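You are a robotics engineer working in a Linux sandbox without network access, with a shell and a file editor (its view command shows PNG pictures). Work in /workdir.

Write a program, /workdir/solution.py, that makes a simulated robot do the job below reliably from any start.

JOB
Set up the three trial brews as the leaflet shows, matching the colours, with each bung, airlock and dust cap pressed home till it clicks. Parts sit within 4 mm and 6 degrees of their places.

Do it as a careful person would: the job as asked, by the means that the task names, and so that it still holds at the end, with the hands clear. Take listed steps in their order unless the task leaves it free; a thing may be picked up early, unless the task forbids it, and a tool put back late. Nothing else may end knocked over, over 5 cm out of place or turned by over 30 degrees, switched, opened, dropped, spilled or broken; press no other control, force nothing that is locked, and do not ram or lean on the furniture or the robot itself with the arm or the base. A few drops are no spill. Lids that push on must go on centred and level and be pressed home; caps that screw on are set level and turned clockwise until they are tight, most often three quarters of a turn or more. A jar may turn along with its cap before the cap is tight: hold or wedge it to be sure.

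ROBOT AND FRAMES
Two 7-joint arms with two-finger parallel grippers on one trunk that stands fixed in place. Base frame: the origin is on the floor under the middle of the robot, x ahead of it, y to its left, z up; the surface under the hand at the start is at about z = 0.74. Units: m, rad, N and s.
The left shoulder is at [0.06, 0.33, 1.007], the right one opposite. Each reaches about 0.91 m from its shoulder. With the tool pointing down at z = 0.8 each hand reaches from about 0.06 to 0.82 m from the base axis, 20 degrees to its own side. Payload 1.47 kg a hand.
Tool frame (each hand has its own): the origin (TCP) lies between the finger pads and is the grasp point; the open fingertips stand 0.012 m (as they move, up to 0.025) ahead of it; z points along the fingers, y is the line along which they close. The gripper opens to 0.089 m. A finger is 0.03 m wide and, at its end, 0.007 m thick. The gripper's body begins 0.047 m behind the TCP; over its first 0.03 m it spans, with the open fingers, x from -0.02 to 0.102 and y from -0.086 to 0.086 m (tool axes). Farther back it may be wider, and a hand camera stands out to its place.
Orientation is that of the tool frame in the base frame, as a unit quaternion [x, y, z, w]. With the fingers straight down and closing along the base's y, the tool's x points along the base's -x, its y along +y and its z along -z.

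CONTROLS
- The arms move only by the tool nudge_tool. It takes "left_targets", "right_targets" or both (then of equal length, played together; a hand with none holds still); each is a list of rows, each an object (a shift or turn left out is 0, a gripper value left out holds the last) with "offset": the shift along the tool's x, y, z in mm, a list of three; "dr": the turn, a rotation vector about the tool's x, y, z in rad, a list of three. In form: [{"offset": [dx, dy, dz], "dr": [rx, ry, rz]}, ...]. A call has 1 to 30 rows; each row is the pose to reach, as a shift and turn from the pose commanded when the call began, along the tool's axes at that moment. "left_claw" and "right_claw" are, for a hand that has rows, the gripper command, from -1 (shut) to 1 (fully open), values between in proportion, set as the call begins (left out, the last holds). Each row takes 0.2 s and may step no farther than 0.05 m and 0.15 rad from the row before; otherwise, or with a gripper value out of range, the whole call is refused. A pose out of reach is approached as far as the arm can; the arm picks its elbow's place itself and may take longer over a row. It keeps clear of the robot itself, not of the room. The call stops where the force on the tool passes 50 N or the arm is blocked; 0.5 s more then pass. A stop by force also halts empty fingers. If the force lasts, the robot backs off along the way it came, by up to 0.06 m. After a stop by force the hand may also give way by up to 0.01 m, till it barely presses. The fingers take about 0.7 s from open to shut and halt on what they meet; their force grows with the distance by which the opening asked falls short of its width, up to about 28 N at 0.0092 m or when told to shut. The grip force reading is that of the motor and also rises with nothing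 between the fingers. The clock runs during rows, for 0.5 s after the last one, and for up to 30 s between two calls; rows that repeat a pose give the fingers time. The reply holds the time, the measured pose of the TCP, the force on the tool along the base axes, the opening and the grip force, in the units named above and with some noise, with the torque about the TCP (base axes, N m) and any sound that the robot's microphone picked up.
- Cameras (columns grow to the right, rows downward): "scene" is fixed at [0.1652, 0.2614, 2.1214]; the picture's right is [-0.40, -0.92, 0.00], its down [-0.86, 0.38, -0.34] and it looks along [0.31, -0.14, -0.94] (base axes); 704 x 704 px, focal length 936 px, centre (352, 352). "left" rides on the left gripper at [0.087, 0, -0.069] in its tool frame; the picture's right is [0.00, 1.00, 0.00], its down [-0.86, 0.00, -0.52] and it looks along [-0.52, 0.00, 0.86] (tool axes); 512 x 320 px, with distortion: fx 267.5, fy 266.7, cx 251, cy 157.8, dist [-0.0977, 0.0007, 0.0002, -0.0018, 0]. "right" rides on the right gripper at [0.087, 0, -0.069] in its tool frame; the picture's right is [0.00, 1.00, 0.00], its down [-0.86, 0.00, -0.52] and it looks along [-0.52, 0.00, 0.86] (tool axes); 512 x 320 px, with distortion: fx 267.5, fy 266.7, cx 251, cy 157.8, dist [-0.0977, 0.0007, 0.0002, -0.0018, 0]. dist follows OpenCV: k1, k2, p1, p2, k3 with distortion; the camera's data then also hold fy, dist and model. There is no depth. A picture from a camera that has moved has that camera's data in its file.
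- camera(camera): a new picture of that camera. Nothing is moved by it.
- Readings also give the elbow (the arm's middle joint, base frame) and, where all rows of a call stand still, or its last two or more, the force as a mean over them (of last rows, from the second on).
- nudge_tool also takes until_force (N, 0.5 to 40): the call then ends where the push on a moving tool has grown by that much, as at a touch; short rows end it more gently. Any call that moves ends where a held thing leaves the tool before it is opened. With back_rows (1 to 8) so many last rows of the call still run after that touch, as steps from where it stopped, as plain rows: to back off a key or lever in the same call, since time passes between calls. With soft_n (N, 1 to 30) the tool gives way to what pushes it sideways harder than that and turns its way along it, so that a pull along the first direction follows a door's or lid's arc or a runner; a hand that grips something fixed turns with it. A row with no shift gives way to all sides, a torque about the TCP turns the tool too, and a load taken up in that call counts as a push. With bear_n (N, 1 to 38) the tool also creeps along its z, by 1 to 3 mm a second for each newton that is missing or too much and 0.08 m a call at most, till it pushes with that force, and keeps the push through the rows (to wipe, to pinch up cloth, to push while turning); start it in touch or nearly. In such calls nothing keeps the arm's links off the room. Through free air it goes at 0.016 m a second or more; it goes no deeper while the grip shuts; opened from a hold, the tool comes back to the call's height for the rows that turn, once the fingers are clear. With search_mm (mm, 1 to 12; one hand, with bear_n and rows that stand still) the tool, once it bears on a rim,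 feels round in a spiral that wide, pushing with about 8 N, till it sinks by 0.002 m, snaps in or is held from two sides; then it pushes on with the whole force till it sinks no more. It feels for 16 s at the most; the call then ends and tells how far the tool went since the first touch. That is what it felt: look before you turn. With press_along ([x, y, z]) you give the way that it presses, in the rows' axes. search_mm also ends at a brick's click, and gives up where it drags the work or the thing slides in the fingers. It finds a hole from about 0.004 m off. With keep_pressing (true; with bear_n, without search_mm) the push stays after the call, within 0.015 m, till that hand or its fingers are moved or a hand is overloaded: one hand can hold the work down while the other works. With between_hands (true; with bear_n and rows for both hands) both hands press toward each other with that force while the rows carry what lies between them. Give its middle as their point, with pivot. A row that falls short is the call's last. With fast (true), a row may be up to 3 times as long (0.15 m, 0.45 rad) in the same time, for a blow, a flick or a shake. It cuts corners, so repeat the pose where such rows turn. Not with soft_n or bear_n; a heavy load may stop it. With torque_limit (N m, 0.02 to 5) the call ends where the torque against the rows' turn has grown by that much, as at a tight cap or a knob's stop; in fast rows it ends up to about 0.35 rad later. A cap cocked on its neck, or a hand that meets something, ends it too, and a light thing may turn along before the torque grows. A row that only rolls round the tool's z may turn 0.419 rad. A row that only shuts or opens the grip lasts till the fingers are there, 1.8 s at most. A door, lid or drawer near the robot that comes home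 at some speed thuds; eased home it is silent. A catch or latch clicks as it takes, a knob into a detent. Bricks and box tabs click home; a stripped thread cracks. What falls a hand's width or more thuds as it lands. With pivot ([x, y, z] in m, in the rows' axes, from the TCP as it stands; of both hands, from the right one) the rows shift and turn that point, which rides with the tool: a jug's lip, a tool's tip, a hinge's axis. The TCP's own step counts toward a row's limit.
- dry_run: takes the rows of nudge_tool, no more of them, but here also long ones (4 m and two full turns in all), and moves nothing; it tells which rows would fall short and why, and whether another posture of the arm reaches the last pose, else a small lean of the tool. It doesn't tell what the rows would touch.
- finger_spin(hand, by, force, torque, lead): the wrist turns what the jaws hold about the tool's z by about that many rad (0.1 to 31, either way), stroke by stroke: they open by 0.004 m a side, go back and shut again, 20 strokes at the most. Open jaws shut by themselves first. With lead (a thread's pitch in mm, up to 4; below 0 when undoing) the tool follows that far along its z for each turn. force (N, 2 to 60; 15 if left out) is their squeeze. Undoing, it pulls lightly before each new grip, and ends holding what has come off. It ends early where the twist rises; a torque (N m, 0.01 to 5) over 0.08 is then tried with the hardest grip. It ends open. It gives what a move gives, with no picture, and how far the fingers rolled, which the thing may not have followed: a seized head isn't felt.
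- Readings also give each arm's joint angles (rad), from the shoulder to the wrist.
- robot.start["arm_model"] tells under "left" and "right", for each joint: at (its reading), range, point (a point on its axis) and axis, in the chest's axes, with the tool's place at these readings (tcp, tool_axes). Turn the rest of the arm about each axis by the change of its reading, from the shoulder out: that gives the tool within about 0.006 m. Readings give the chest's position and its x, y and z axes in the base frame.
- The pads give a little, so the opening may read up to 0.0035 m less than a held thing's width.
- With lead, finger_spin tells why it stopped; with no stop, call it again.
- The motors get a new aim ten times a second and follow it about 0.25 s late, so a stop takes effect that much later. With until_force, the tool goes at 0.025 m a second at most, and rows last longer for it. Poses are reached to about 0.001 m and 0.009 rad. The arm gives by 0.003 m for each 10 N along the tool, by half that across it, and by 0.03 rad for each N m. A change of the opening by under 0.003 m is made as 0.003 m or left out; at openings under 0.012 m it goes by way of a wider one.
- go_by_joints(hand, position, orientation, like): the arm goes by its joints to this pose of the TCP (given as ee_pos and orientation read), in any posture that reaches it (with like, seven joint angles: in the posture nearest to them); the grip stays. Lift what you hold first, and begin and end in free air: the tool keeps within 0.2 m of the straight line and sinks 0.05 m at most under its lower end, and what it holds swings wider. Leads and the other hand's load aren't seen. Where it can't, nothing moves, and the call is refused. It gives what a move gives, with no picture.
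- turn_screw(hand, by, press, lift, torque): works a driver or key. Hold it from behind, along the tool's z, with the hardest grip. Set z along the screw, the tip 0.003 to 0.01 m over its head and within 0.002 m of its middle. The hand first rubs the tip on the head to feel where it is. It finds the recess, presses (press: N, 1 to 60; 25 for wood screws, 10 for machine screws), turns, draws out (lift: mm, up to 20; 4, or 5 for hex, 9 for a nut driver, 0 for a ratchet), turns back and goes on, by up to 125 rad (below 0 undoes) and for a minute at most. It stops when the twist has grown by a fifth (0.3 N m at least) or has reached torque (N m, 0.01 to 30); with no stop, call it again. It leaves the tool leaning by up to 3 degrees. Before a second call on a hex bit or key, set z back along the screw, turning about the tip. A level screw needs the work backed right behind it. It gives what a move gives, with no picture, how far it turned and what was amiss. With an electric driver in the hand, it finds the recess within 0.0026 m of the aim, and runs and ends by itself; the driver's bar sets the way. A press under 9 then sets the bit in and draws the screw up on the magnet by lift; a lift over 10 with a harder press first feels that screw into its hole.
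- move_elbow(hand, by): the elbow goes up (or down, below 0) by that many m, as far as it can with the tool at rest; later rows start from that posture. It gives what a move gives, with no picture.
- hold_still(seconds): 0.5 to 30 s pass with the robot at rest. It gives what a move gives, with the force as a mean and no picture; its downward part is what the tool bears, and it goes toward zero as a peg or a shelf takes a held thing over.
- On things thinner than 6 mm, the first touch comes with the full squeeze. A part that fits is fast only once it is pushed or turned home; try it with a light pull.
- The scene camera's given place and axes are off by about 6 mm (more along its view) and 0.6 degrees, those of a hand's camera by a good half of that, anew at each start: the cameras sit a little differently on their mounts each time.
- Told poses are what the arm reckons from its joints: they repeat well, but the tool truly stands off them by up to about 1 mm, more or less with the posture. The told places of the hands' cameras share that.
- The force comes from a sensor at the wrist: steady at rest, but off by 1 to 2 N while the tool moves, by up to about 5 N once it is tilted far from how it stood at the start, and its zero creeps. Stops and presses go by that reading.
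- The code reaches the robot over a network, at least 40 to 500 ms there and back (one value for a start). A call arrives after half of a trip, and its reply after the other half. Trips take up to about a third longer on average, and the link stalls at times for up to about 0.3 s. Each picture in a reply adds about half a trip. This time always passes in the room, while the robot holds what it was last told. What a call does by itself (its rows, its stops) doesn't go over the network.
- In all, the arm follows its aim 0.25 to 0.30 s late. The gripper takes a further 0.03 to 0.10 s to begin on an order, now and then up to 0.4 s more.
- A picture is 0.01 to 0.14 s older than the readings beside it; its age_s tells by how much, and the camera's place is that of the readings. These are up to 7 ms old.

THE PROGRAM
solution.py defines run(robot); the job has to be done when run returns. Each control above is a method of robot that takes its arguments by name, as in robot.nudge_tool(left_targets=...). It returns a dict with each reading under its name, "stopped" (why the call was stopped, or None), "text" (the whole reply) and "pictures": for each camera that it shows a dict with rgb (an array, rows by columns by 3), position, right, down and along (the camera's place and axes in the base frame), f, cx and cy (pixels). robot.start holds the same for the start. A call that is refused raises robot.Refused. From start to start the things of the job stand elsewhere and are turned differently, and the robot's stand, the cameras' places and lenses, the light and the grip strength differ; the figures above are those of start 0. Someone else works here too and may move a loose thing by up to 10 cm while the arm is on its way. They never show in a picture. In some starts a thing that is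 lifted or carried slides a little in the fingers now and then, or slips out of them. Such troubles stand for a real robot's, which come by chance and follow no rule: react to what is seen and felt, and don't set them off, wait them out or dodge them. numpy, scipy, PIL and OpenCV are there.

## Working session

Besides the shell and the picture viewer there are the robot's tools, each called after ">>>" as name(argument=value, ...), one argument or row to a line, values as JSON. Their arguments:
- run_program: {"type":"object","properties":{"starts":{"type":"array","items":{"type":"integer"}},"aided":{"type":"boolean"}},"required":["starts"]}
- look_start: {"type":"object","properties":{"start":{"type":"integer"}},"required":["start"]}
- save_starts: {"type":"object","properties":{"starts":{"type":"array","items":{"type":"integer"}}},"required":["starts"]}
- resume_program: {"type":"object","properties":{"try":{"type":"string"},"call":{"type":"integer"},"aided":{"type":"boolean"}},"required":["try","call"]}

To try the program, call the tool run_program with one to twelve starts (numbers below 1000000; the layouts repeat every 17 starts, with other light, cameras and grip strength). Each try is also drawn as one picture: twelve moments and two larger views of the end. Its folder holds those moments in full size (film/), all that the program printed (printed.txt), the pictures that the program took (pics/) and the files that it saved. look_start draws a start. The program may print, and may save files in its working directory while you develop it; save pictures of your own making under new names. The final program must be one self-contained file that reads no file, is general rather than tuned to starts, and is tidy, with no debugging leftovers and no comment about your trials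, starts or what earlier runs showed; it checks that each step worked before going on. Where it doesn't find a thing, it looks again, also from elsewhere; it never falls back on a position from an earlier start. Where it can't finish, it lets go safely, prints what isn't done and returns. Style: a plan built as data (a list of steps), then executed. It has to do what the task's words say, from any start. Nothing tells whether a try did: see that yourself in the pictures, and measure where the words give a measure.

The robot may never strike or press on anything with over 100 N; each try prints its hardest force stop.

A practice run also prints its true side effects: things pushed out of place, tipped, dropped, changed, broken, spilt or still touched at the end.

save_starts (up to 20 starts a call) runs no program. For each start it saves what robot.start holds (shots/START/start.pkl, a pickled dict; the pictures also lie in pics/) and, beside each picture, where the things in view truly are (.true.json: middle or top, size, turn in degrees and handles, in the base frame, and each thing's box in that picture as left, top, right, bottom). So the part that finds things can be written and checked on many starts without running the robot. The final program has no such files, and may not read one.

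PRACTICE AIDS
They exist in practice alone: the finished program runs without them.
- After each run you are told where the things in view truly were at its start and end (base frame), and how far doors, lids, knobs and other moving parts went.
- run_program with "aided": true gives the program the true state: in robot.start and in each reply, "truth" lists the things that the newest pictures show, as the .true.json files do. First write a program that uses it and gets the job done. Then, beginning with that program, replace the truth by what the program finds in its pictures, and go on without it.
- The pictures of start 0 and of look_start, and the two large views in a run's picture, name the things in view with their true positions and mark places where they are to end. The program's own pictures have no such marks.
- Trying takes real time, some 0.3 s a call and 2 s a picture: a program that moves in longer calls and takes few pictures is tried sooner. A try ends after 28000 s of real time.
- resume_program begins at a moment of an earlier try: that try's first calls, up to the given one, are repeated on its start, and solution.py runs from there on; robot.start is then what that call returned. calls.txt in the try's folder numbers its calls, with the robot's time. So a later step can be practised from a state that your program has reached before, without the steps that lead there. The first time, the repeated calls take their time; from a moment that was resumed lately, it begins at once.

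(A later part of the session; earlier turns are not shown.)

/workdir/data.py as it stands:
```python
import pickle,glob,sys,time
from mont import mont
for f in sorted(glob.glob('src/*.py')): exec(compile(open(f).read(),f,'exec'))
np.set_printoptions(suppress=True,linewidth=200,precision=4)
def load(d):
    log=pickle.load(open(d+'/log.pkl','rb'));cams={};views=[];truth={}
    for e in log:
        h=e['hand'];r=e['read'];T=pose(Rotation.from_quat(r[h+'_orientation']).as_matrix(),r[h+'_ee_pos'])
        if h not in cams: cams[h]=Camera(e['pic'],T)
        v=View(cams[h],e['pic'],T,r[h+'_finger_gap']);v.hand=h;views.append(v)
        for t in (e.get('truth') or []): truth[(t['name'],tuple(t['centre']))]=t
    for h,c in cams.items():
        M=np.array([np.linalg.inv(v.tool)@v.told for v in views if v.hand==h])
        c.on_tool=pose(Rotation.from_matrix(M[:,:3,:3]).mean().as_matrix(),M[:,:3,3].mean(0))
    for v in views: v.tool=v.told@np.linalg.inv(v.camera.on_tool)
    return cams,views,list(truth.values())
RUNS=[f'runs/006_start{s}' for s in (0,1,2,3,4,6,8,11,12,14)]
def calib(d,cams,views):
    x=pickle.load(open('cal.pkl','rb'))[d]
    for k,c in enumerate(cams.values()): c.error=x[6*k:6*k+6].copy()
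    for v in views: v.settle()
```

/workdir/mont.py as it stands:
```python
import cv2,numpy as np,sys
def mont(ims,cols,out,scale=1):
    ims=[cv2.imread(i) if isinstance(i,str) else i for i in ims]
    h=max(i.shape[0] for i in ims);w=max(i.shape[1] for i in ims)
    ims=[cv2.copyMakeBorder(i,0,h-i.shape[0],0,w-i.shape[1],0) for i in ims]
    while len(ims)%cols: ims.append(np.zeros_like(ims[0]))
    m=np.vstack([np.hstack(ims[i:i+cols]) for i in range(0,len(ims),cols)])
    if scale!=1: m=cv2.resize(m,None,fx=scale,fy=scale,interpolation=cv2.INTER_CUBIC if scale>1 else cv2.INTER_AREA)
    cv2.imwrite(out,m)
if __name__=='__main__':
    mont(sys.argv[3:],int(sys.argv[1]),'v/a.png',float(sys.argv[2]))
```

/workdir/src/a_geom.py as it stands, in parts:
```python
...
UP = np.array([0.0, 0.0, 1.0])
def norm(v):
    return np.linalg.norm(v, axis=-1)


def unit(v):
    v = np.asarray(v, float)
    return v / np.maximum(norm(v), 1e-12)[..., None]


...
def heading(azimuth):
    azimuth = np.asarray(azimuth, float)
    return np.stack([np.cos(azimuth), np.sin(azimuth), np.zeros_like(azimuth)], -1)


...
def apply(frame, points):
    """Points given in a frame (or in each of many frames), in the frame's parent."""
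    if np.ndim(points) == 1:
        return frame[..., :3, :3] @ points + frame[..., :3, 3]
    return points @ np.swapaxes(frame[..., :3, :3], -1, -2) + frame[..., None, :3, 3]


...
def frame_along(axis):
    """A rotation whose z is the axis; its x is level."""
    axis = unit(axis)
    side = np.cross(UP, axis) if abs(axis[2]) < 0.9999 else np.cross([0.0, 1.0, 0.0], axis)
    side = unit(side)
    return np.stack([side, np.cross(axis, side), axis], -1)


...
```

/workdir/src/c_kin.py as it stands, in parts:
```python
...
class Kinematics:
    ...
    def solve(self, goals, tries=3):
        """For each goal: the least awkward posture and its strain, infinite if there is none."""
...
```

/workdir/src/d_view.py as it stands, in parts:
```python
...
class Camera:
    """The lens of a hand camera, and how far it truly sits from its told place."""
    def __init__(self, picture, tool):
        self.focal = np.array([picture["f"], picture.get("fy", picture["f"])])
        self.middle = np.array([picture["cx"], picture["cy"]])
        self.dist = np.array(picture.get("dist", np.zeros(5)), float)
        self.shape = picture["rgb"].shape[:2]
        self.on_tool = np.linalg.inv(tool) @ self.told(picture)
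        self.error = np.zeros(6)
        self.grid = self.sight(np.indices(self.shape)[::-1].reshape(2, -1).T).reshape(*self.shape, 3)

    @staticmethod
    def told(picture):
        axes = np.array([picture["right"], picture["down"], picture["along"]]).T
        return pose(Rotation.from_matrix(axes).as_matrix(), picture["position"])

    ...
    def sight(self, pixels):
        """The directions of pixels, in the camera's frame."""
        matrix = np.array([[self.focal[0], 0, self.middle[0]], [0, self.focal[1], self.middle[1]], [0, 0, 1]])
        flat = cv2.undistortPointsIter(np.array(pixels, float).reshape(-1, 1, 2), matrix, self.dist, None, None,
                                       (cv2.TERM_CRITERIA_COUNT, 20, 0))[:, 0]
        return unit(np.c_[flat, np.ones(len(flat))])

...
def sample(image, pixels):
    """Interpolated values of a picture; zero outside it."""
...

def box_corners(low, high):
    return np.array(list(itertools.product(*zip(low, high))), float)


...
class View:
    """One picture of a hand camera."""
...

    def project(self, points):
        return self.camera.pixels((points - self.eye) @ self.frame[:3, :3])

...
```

View /workdir/v/a.png

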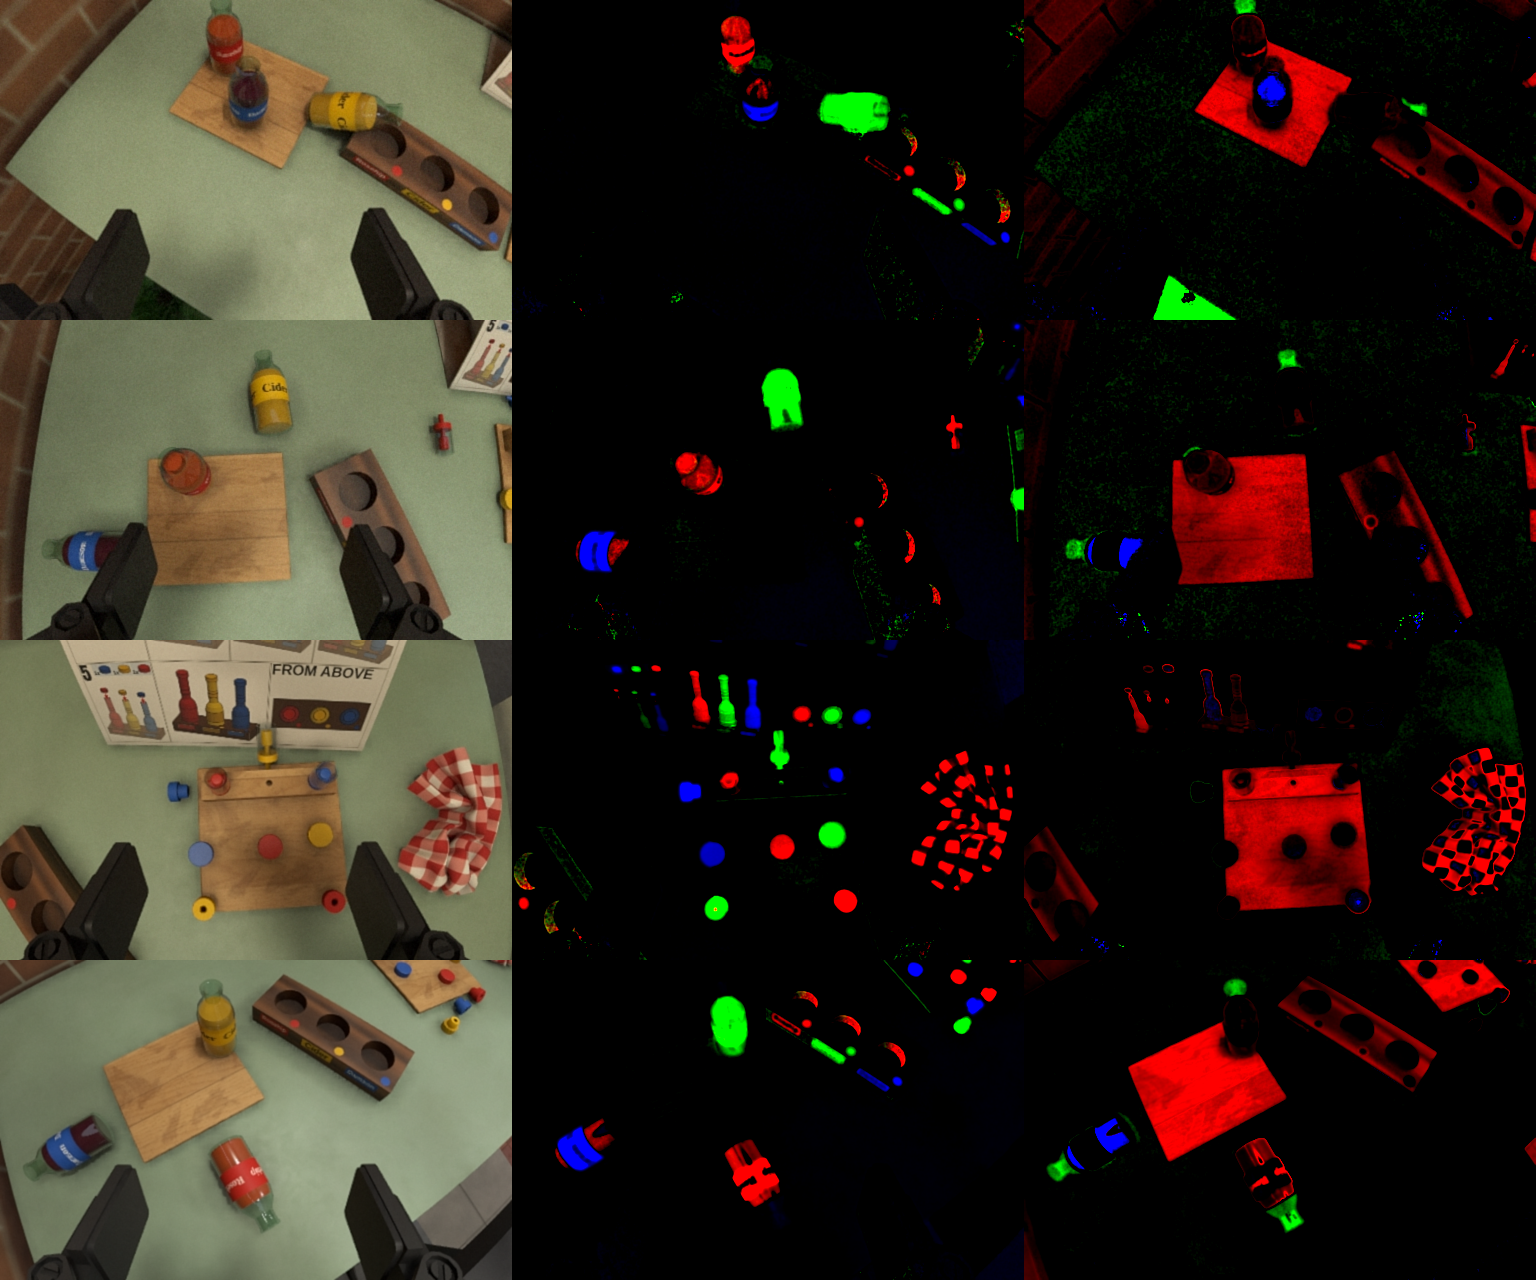

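```bash
cd /workdir
cat > src/b_kinds.py <<'EOF'
# ----------------------------------------------------------------------------------------------
# The things of the job. Round parts are stacks of cylinders (from, to, radius) above their foot.
# ----------------------------------------------------------------------------------------------
COLOURS = ("red", "yellow", "blue")
HANDS = ("left", "right")


@dataclass(frozen=True)
class Kind:
    name: str
    painted: tuple          # what shows in colour
    solid: tuple            # the outer shape
    grips: tuple = ()       # where the jaws may close
    sinks: float = 0.0      # how deep the foot goes into the part below

    @property
    def height(self):
        return self.solid[-1][1]

    @property
    def radius(self):
        return max(radius for _, _, radius in self.solid)


BOTTLE = Kind("bottle",
              painted=((0.004, 0.088, 0.0265), (0.032, 0.066, 0.0293), (0.088, 0.094, 0.023), (0.094, 0.100, 0.018)),
              solid=((0.0, 0.098, 0.029), (0.098, 0.106, 0.024), (0.106, 0.135, 0.016)))
BUNG = Kind("bung",
            painted=((0.0, 0.014, 0.011), (0.014, 0.028, 0.015)),
            solid=((0.0, 0.014, 0.011), (0.014, 0.028, 0.015)))
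AIRLOCK = Kind("airlock",
               painted=((0.0, 0.046, 0.004), (0.022, 0.032, 0.015), (0.044, 0.064, 0.008)),
               solid=((0.0, 0.022, 0.004), (0.022, 0.072, 0.015)))
CAP = Kind("dust cap",
           painted=((0.0, 0.013, 0.018),),
           solid=((0.0, 0.013, 0.018),))


@dataclass
class Part:
    kind: Kind
    colour: str
    middle: np.ndarray
    axis: np.ndarray        # from the foot to the top

    def at(self, height):
        return self.middle + self.axis * (height - self.kind.height / 2)

    def moved(self, frame):
        return Part(self.kind, self.colour, apply(frame, self.middle), frame[:3, :3] @ self.axis)

    def lowest(self):
        lean = np.sqrt(max(1 - self.axis[2] ** 2, 0))
        return min(self.at(end)[2] - radius * lean for *ends, radius in self.kind.solid for end in ends)

    def __str__(self):
        return f"{self.colour} {self.kind.name}"


EOF
python3 - <<'EOF'
s=open('src/d_view.py').read()
s=s.replace('''        self.error = np.zeros(6)
''','''        self.error = np.zeros(6)
        self.table_colour = np.array([125.0, 133.0, 100.0])
''')
s=s.replace('''    def project(self, points):''','''    def paint(self):
        """Maps from 0 to 1 of the colours that matter, with the light's cast and brightness taken out."""
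        self.rgb = cv2.GaussianBlur(self.raw.astype(np.float32), (0, 0), 0.6)
        self.rgb *= np.array([0.9, 1.0, 0.72], np.float32) / self.camera.table_colour.astype(np.float32)
        light = self.rgb.sum(2)
        r, g, b = np.moveaxis((self.rgb + 0.02) / (light[..., None] + 0.06), 2, 0)
        lit = ramp(light, 0.3, 0.55)
        maps = {"red": ramp(r - g, 0.19, 0.35) * lit,
                "yellow": ramp(g - b, 0.16, 0.27) * ramp(r - g, -0.04, 0.04) * lit,
                "blue": ramp(b - r, -0.06, 0.16) * ramp(light, 0.2, 0.4),
                "glass": ramp(g - r, 0.045, 0.085),
                "green": ramp(r - g, 0.03, 0.0) * ramp(g - b, 0.05, 0.08) * lit,
                "white": ramp(np.abs(r - g - 0.03), 0.05, 0.035) * ramp(g - b, 0.08, 0.06) * ramp(light, 1.6, 2.2)}
        plum = ramp(b - g, -0.06, -0.02) * ramp(r - g, 0.04, 0.1) * ramp(light, 1.6, 1.2) * ramp(light, 0.2, 0.35)
        brown = ramp(r - g, 0.04, 0.09) * ramp(g - b, 0.02, 0.05) * (1 - maps["red"]) * (1 - maps["yellow"])
        maps["wood"] = brown * ramp(light, 1.5, 2.0) * ramp(g - b, 0.08, 0.11)
        maps["dark wood"] = brown - maps["wood"]
        maps["red bottle"] = ramp(r - g, 0.17, 0.29) * ramp(light, 0.7, 1.0)
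        maps["yellow bottle"] = maps["yellow"]
        maps["blue bottle"] = np.maximum(maps["blue"], plum)
        self.maps = {name: values.astype(np.float16) for name, values in maps.items()}

    def map(self, name):
        return self.maps[name].astype(np.float32)

    def project(self, points):''')
s=s.replace('''def box_corners(''','''def ramp(values, zero, one):
    return np.clip((values - zero) / (one - zero), 0, 1)


def box_corners(''')
open('src/d_view.py','w').write(s)
EOF
cat > src/e_fit.py <<'EOF'
# ----------------------------------------------------------------------------------------------
# Fitting round parts to pictures
# ----------------------------------------------------------------------------------------------
def outline_distance(eyes, rays, feet, axes, cylinders):
    """How far rays pass outside the outline of a round part (below 0: inside), for each of many poses."""
    feet, axes = np.atleast_2d(feet), np.atleast_2d(axes)
    moments = np.cross(eyes, rays)
    cosine = axes @ rays.T
    sine = np.sqrt(np.maximum(1 - cosine ** 2, 1e-8))
    across = np.abs(axes @ moments.T - np.cross(axes, feet) @ rays.T) / sine
    foot_on_rays = np.cross(rays, moments)
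    along = (axes @ foot_on_rays.T - np.sum(axes * feet, 1)[:, None] + cosine * (feet @ rays.T)) / sine
    nearest = np.inf
    for low, high, radius in cylinders:
        beyond = np.abs(along - (low + high) / 2 * sine) - (high - low) / 2 * sine
        thin = np.maximum(radius * np.abs(cosine), 1e-4)
        u, v = np.maximum(beyond, 1e-7) / thin, across / radius
        level = np.sqrt(u * u + v * v)
        rim = level * (level - 1) / np.sqrt((u / thin) ** 2 + (v / radius) ** 2)
        end = np.where(beyond > 0, rim, beyond - thin * np.sqrt(np.maximum(1 - v * v, 0)))
        nearest = np.minimum(nearest, np.maximum(end, across - radius))
    return nearest


def shade(part):
    """The name of the map in which a part shows."""
    return part.colour + " bottle" if part.kind.name == BOTTLE.name else part.colour


def window(view, point, radius):
    """The rows and columns of a view round a point."""
    middle = view.project(point)
    half = 1.25 * radius * view.camera.focal[0] / max((point - view.eye) @ view.frame[:3, 2], 0.04)
    low = np.clip(middle - half, 0, view.camera.shape[::-1]).astype(int)
    high = np.clip(middle + half + 1, 0, view.camera.shape[::-1]).astype(int)
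    return slice(low[1], high[1]), slice(low[0], high[0])


def reach_of(kind):
    return np.hypot(kind.height / 2, kind.radius)


def drawn(view, part, cylinders, margin=0.008):
    """A window round a part, and the distance of its pixels from the part's outline."""
    where = window(view, part.middle, reach_of(part.kind) + margin)
    rays = view.camera.grid[where] @ view.frame[:3, :3].T
    distance = outline_distance(view.eye, rays.reshape(-1, 3), part.at(0), part.axis, cylinders)
    return where, distance.reshape(rays.shape[:2])


def likeness(views, part):
    """For each view: how well the part's colour fills its outline and stops there, and the share in view."""
    scores = []
    for view in views:
        where, distance = drawn(view, part, part.kind.painted)
        seen, colour, inside = view.open[where], view.maps[shade(part)][where].astype(float), distance < 0
        both = np.sum(seen * inside * colour)
        either = np.sum(seen * inside) + np.sum(seen * colour * (distance >= 0) * (distance < 0.005))
        pixel = view.project(part.middle)
        framed = np.all((pixel > 0) & (pixel < view.camera.shape[::-1]))
        scores.append((both / max(either, 1), framed * np.sum(seen * inside) / max(inside.sum(), 1)))
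    return np.array(scores).reshape(-1, 2).T


def overall_likeness(views, part):
    """The likeness over the views that show the part, of which some may be blocked."""
    scores, shares = likeness(views, part)
    scores = np.sort(scores[shares > 0.5])[::-1]
    return scores[:max(2, round(0.75 * len(scores)))].mean() if len(scores) else 0.0


def outline_edges(view, part, cylinders, search):
    """Rays through the colour's edges that lie within some distance of the part's outline."""
    where, distance = drawn(view, part, cylinders)
    if min(distance.shape) < 3:
        return np.zeros((0, 3))
    slope = np.stack(np.gradient(distance)[::-1], -1)
    steep = np.maximum(norm(slope), 1e-9)
    on = (np.abs(distance) < 0.5 * steep) & (steep < 2 * np.median(steep))
    normals = unit(slope[on])
    pixels = np.argwhere(on)[:, ::-1] + (where[1].start, where[0].start) - normals * (distance / steep)[on, None]
    span = np.clip(search * view.camera.focal[0] / norm(part.middle - view.eye), 2.0, 16.0)
    steps = np.arange(-round(span) - 3, round(span) + 3.1, 0.5)
    lines = pixels[:, None] + steps[:, None] * normals[:, None]
    if not len(lines):
        return np.zeros((0, 3))
    colour = sample(view.map(shade(part)), lines)
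    fall = -ndimage.gaussian_filter1d(colour, 2.0, axis=1, order=1, mode="nearest")
    fall *= ndimage.minimum_filter1d(sample(view.open, lines), 7, axis=1) > 0.9
    rows, peak = np.arange(len(lines)), (fall * np.exp(-0.5 * (steps / span) ** 2))[:, 5:-5].argmax(1) + 5
    found = colour[rows, peak - 5] - colour[rows, peak + 5] > 0.4
    found &= fall[rows, peak] > 0.04
    change = norm(ndimage.gaussian_filter1d(sample(view.rgb, lines), 1.2, axis=1, order=1, mode="nearest"))
    near = peak[:, None] + np.arange(-4, 5)
    weight = (change[rows[:, None], near] * np.maximum(fall[rows[:, None], near], 0) ** EDGE) ** 3 + 1e-18
    offset = np.sum(weight * steps[near], 1) / weight.sum(1)
    edges = (pixels + offset[:, None] * normals)[found]
    return view.rays(edges) if len(edges) else np.zeros((0, 3))
EDGE=0.5

def refine(views, part, search=0.005, loose=(0.02, 0.02, 0.02), tilt=1.0):
    """Moves a part onto the edges in the views. loose and tilt tell how far off it may be, in m and rad."""
    sideways = frame_along(part.axis)[:, :2]
    doubt = np.r_[loose, tilt, tilt]

    def placed(change):
        return part.middle + change[..., :3], unit(part.axis + change[..., 3:] @ sideways.T)

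    change = np.zeros(5)
    for reach in (search, search * 0.6, 0.002, 0.001):
        now = Part(part.kind, part.colour, *placed(change))
        edges = [outline_edges(view, now, part.kind.painted, reach) for view in views]
        rays = np.concatenate(edges)
        if len(rays) < 12:
            break
        eyes = np.concatenate([np.tile(view.eye, (len(found), 1)) for view, found in zip(views, edges)])
        noise = 0.0001 + 0.002 * norm(eyes - now.middle)
        for _ in range(4):
            middles, axes = placed(change + np.vstack([np.zeros(5), 1e-5 * np.eye(5)]))
            miss = outline_distance(eyes, rays, middles - axes * part.kind.height / 2, axes, part.kind.painted) / noise
            slopes = np.clip((miss[1:] - miss[0]).T / 1e-5, -2 / noise[:, None], 2 / noise[:, None])
            weight = 0.1 / (1 + (miss[0] / np.maximum(1.2, 0.5 * reach / noise)) ** 2) ** 2
            change = change - np.linalg.solve(slopes.T @ (weight[:, None] * slopes) + np.diag(doubt ** -2.0),
                                              slopes.T @ (weight * miss[0]) + change / doubt ** 2)
    return Part(part.kind, part.colour, *placed(change))


def directions(count):
    """Directions spread over the sphere, with those of standing and lying parts among them."""
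    found = [UP, -UP]
    for lean in np.radians(np.arange(22.5, 180, 22.5)):
        steps = max(4, round(count * np.sin(lean)))
        found += list(heading(np.arange(steps) * 2 * np.pi / steps) * np.sin(lean) + UP * np.cos(lean))
    return np.array(found)


def guesses(views, kind, colour, point, count=4):
    """The likeliest poses of a part whose colour shows at a point."""
    name, size = shade(Part(kind, colour, point, UP)), reach_of(kind)
    eyes, rays, worth = [], [], []
    for view in views:
        where = window(view, point, 1.3 * size)
        stride = max(1, round((where[1].stop - where[1].start) / 26))
        where = tuple(slice(span.start, span.stop, stride) for span in where)
        seen = view.open[where] > 0
        if seen.sum() > 60:
            rays.append(view.camera.grid[where][seen] @ view.frame[:3, :3].T)
            eyes.append(np.tile(view.eye, (seen.sum(), 1)))
            patch = (stride * norm(point - view.eye)) ** 2
            worth.append((view.maps[name][where][seen] - 0.4) * patch)
    if not rays:
        return []
    eyes, rays, worth = np.concatenate(eyes) - point, np.concatenate(rays), np.concatenate(worth)
    heights = {BOTTLE: (0.04, 0.052, 0.064), BUNG: (0.017,), AIRLOCK: (0.027, 0.036, 0.045, 0.054), CAP: (0.0065,)}[kind]
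    axes = np.tile(directions(18), (len(heights), 1))
    feet = -axes * np.repeat(heights, len(axes) // len(heights))[:, None]
    single = [np.float32(values) for values in (eyes, rays, feet, axes)]
    scores = ramp(outline_distance(*single, kind.painted), 0.002, -0.002) @ worth
    chosen = []
    for index in np.argsort(-scores):
        if all(axes[index] @ axes[other] < 0.75 for other in chosen):
            chosen.append(index)
        if len(chosen) == count:
            break
    return [Part(kind, colour, point + feet[i] + axes[i] * kind.height / 2, axes[i]) for i in chosen]


def seen_at(views, name, points):
    """For each view and point: the value of a map there, and whether the point is in view."""
    pixels = [view.project(points) for view in views]
    return (np.array([sample(view.map(name), at) for view, at in zip(views, pixels)]),
            np.array([sample(view.open, at) for view, at in zip(views, pixels)]) > 0.9)


def showing(views, point, most=6):
    """The nearest views that have a point in sight."""
    found = [view for view in views if sample(view.open, view.project(point)[None])[0] > 0.9]
    return sorted(found, key=lambda view: norm(view.eye - point))[:most]


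EOF
cat >> data.py <<'EOF'
def paint(cams,views):
    for h,c in cams.items():
        px=np.concatenate([w.raw[w.open>0][::7] for w in views if w.hand==h]).astype(float)
        g=(px[:,1]>px[:,0]*0.95)&(px[:,1]>px[:,2]*1.15)&(px[:,1]>60);c.table_colour=np.median(px[g],0)
    for v in views: v.paint()
def ready(d):
    cams,views,truth=load(d);calib(d,cams,views);paint(cams,views);return cams,views,truth
KN={'trial bottle':BOTTLE,'bored bung':BUNG,'airlock':AIRLOCK,'dust cap':CAP}
def overlay(v,parts,centre,r,size=300,solid=False):
    p=v.project(centre);half=r*267/norm(centre-v.eye);S=size/2/half
    M=np.array([[S,0,size/2-S*p[0]],[0,S,size/2-S*p[1]]]);im=cv2.warpAffine(v.raw[...,::-1].copy(),M,(size,size),flags=cv2.INTER_CUBIC)
    g=(np.indices((size,size))[::-1].reshape(2,-1).T-M[:,2])/S;rays=v.rays(g)
    for pt in parts:
        for cyl,col in ((pt.kind.painted,(255,255,255)),(pt.kind.solid,(255,255,0)))[:1+solid]:
            m=(outline_distance(v.eye,rays,pt.at(0),pt.axis,cyl).reshape(size,size)<0).astype('u1')
            e=(m-cv2.erode(m,np.ones((3,3))))>0;e&=(np.indices(e.shape).sum(0)%4<2);im[e]=col
    return im
EOF
cat > t.py <<'EOF'
exec(open('data.py').read())
allp={}
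for d in RUNS:
    cams,views,truth=ready(d);t0=time.time();parts=[];line=''
    for t in truth:
        if t['name'] not in KN: continue
        k=KN[t['name']];c=np.array(t['centre']);vs=showing(views,c)
        col=max(COLOURS,key=lambda n:seen_at(vs,n+(' bottle' if k is BOTTLE else ''),c+np.random.default_rng(0).normal(size=(50,3))*.006)[0].mean())
        fits=[refine(vs,g) for g in guesses(vs,k,col,c)];sc=[overall_likeness(vs,f) for f in fits];f=fits[np.argmax(sc)]
        parts.append((f,t));e=(f.middle-c)*1e3
        line+=' |%s%s %.2f %.0f,%.0f,%.0f t%+.0f'%(col[0],k.name[:2],max(sc),*e,np.degrees(np.arccos(f.axis[2]))-t['tilt'])
    allp[d]=[(f.kind.name,f.colour,f.middle,f.axis,t) for f,t in parts]
    print(d[-7:],'%.0fs'%(time.time()-t0),line)
pickle.dump(allp,open('fits.pkl','wb'))
EOF
python3 t.py
```

```text
_start0 3s  |rbo 0.82 1,1,-1 t+4 |ybo 0.90 -0,-1,-0 t+3 |bbo 0.70 24,2,18 t-40 |rbu 0.86 -0,0,-0 t+3 |rai 0.78 -1,0,-3 t-0 |rdu 0.91 0,1,-0 t+4 |ybu 0.87 0,0,0 t+1 |yai 0.65 -1,-1,1 t-0 |ydu 0.87 -0,0,0 t+3 |bbu 0.84 -1,-0,-2 t-22 |bai 0.72 -0,-1,0 t-1 |bdu 0.85 0,1,0 t+20
_start1 3s  |rbo 0.80 3,6,-45 t+176 |ybo 0.82 0,-0,-1 t+4 |bbo 0.80 -4,-11,12 t-41 |rbu 0.92 0,1,0 t+5 |rai 0.78 -1,-2,0 t-0 |rdu 0.84 -2,-0,1 t+128 |ybu 0.87 -0,1,0 t+2 |yai 0.74 1,1,2 t-2 |ydu 0.81 -0,0,-0 t+3 |bbu 0.87 -0,0,0 t+5 |bai 0.81 -1,-2,1 t-1 |bdu 0.88 -1,1,-0 t+33
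_start2 3s  |rbo 0.75 -1,2,-1 t+3 |ybo 0.86 2,2,-3 t+1 |bbo 0.77 -0,-4,11 t-69 |rbu 0.91 2,-0,0 t+3 |rai 0.72 2,0,0 t-6 |rdu 0.91 2,-0,-0 t+137 |ybu 0.89 2,-1,-0 t+0 |yai 0.71 3,-3,-2 t-2 |ydu 0.90 1,-0,-0 t+176 |bbu 0.88 2,0,0 t+5 |bai 0.73 3,2,-1 t-1 |bdu 0.86 2,0,-0 t+174
_start3 3s  |rbo 0.73 -3,-1,-0 t+6 |ybo 0.85 -2,-1,0 t-2 |bbo 0.44 3,-4,-7 t+15 |rbu 0.83 -2,-0,-1 t-8 |rai 0.48 -1,0,3 t-12 |rdu 0.89 -1,-1,-0 t+173 |ybu 0.88 0,-1,0 t+3 |yai 0.81 -1,-0,-1 t+0 |ydu 0.87 -0,-1,1 t+47 |bbu 0.88 0,-3,-0 t+11 |bai 0.73 -1,-3,-1 t+1 |bdu 0.86 0,0,1 t+155
_start4 3s  |rbo 0.77 0,-2,3 t+17 |ybo 0.75 2,-0,3 t+4 |bbo 0.61 7,7,-29 t+157 |rbu 0.92 1,0,-1 t+2 |rai 0.77 0,0,-2 t+1 |rdu 0.93 0,0,1 t+3 |ybu 0.86 1,0,0 t+2 |yai 0.82 -0,1,-2 t+1 |ydu 0.87 0,0,-1 t+7 |bbu 0.86 0,0,-0 t-4 |bai 0.77 1,-1,-1 t+4 |bdu 0.89 0,0,0 t+2
_start6 3s  |rbo 0.78 0,-0,-1 t+3 |ybo 0.81 1,0,1 t+3 |bbo 0.70 1,0,-6 t-67 |rbu 0.91 0,0,-0 t+0 |rai 0.72 1,1,-1 t+2 |rdu 0.92 0,1,0 t+176 |ybu 0.89 0,0,0 t+1 |yai 0.73 -2,1,0 t-7 |ydu 0.87 1,0,0 t+3 |bbu 0.82 1,2,-3 t-69 |bai 0.61 1,0,-1 t+1 |bdu 0.87 -0,1,-1 t+177
_start8 3s  |rbo 0.69 -3,-2,-0 t-5 |ybo 0.87 -1,1,1 t+4 |bbo 0.78 -8,-25,14 t-28 |rbu 0.87 4,-0,-5 t+3 |rai 0.65 1,2,-2 t+2 |rdu 0.79 4,-0,-2 t+41 |ybu 0.81 3,1,-6 t-158 |yai 0.60 4,-0,1 t+4 |ydu 0.78 5,-1,-2 t+174 |bbu 0.83 3,-0,-4 t-2 |bai 0.64 4,1,-1 t-22 |bdu 0.82 2,2,1 t+171
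start11 3s  |rbo 0.71 0,2,-0 t+2 |ybo 0.86 -1,-0,-0 t-2 |bbo 0.44 -1,-1,-7 t+22 |rbu 0.89 1,-1,-1 t+3 |rai 0.71 2,0,-0 t-3 |rdu 0.90 0,-1,0 t+163 |ybu 0.87 -2,-2,-13 t-162 |yai 0.67 1,-2,0 t+1 |ydu 0.90 0,-0,1 t+174 |bbu 0.88 2,-0,-0 t+6 |bai 0.72 1,1,0 t-1 |bdu 0.86 1,-0,1 t+18
start12 3s  |rbo 0.78 -2,-0,-1 t+3 |ybo 0.75 0,0,2 t+3 |bbo 0.75 -6,1,-3 t-71 |rbu 0.83 4,-1,7 t+73 |rai 0.79 -2,1,2 t-0 |rdu 0.91 2,0,2 t+178 |ybu 0.90 2,0,1 t+4 |yai 0.71 4,1,2 t-1 |ydu 0.87 2,0,3 t+42 |bbu 0.89 1,0,2 t+8 |bai 0.66 2,0,0 t-0 |bdu 0.84 1,0,1 t+176
start14 3s  |rbo 0.76 3,3,-7 t+2 |ybo 0.76 -4,-3,3 t-7 |bbo 0.72 4,8,-32 t+158 |rbu 0.91 0,1,-1 t+6 |rai 0.54 -2,3,-2 t-2 |rdu 0.91 -1,1,1 t+174 |ybu 0.87 -0,1,1 t+4 |yai 0.59 -0,0,-1 t+0 |ydu 0.89 -0,2,0 t+170 |bbu 0.89 1,1,-0 t+12 |bai 0.78 1,-0,-0 t-0 |bdu 0.89 -1,1,-1 t+3
```

```bash
cd /workdir; cat >> data.py <<'EOF'
def close0():
    cams,views,truth=load(RUNS[0]);calib(RUNS[0],cams,views)
    extra=[]
    for c in pickle.load(open('runs/004_start0/log.pkl','rb')):
        (h,p),=c['pictures'].items();v=View(cams[h],p,Camera.told(p)@np.linalg.inv(cams[h].on_tool),.0888);v.hand=h;extra.append(v)
    paint(cams,views+extra);return cams,views,extra,truth
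def fits(d):
    K={k.name:k for k in KN.values()}
    return [(Part(K[n],c,m,a),t) for n,c,m,a,t in pickle.load(open('fits.pkl','rb'))[d]]
EOF
cat > t.py <<'EOF'
exec(open('data.py').read())
cams,views,extra,truth=close0();F=fits(RUNS[0]);out=[]
for i,n in ((6,2),(10,2),(4,2),(11,2),(2,1),(1,1),(0,1),(9,1)):
    f,t=F[i];vs=showing(extra+views,f.middle,5)
    if i==2: f=Part(BOTTLE,'blue',np.array(t['centre']),unit([-.94,-.34,0]))
    if f.kind is CAP: f.axis=UP
    g=refine(vs,f,tilt=1e-4 if t['tilt']==0 else 1);print(g,(g.middle-t['centre'])*1e3,g.axis,t['tilt'],np.degrees(np.arccos(g.axis[2])))
    out+=[overlay(v,[g],g.middle,reach_of(g.kind)*1.15,380,True) for v in vs[:n]]
mont(out,4,'v/a.png')
EOF
python3 t.py
```

```text
yellow bung [ 1.3289  1.2531 -0.717 ] [0.0059 0.9996 0.029 ] 90 88.33691394861339
blue airlock [ 0.1072 -0.4827  0.5269] [0.3354 0.9414 0.0353] 90 87.974332293371
red airlock [-0.0587  0.4468 -2.1732] [-0.0094 -0.0025  1.    ] 1 0.5586454254549669
blue dust cap [ 1.5557  1.2121 -0.8928] [0. 0. 1.] 0 2.9203551901600882e-05
blue bottle [-1.1774  0.2029 -2.9124] [-0.9514 -0.3061 -0.0335] 90 91.9178564563491
yellow bottle [-0.3234 -0.7686  1.393 ] [-0.0579 -0.0021  0.9983] 0 3.3224311871933123
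red bottle [ 0.9462  0.7141 -2.2085] [-0.0614 -0.0075  0.9981] 0 3.545803092576754
blue bung [0.3465 0.5284 0.0924] [-0.9877 -0.1552  0.0183] 90 88.95038060944945
```

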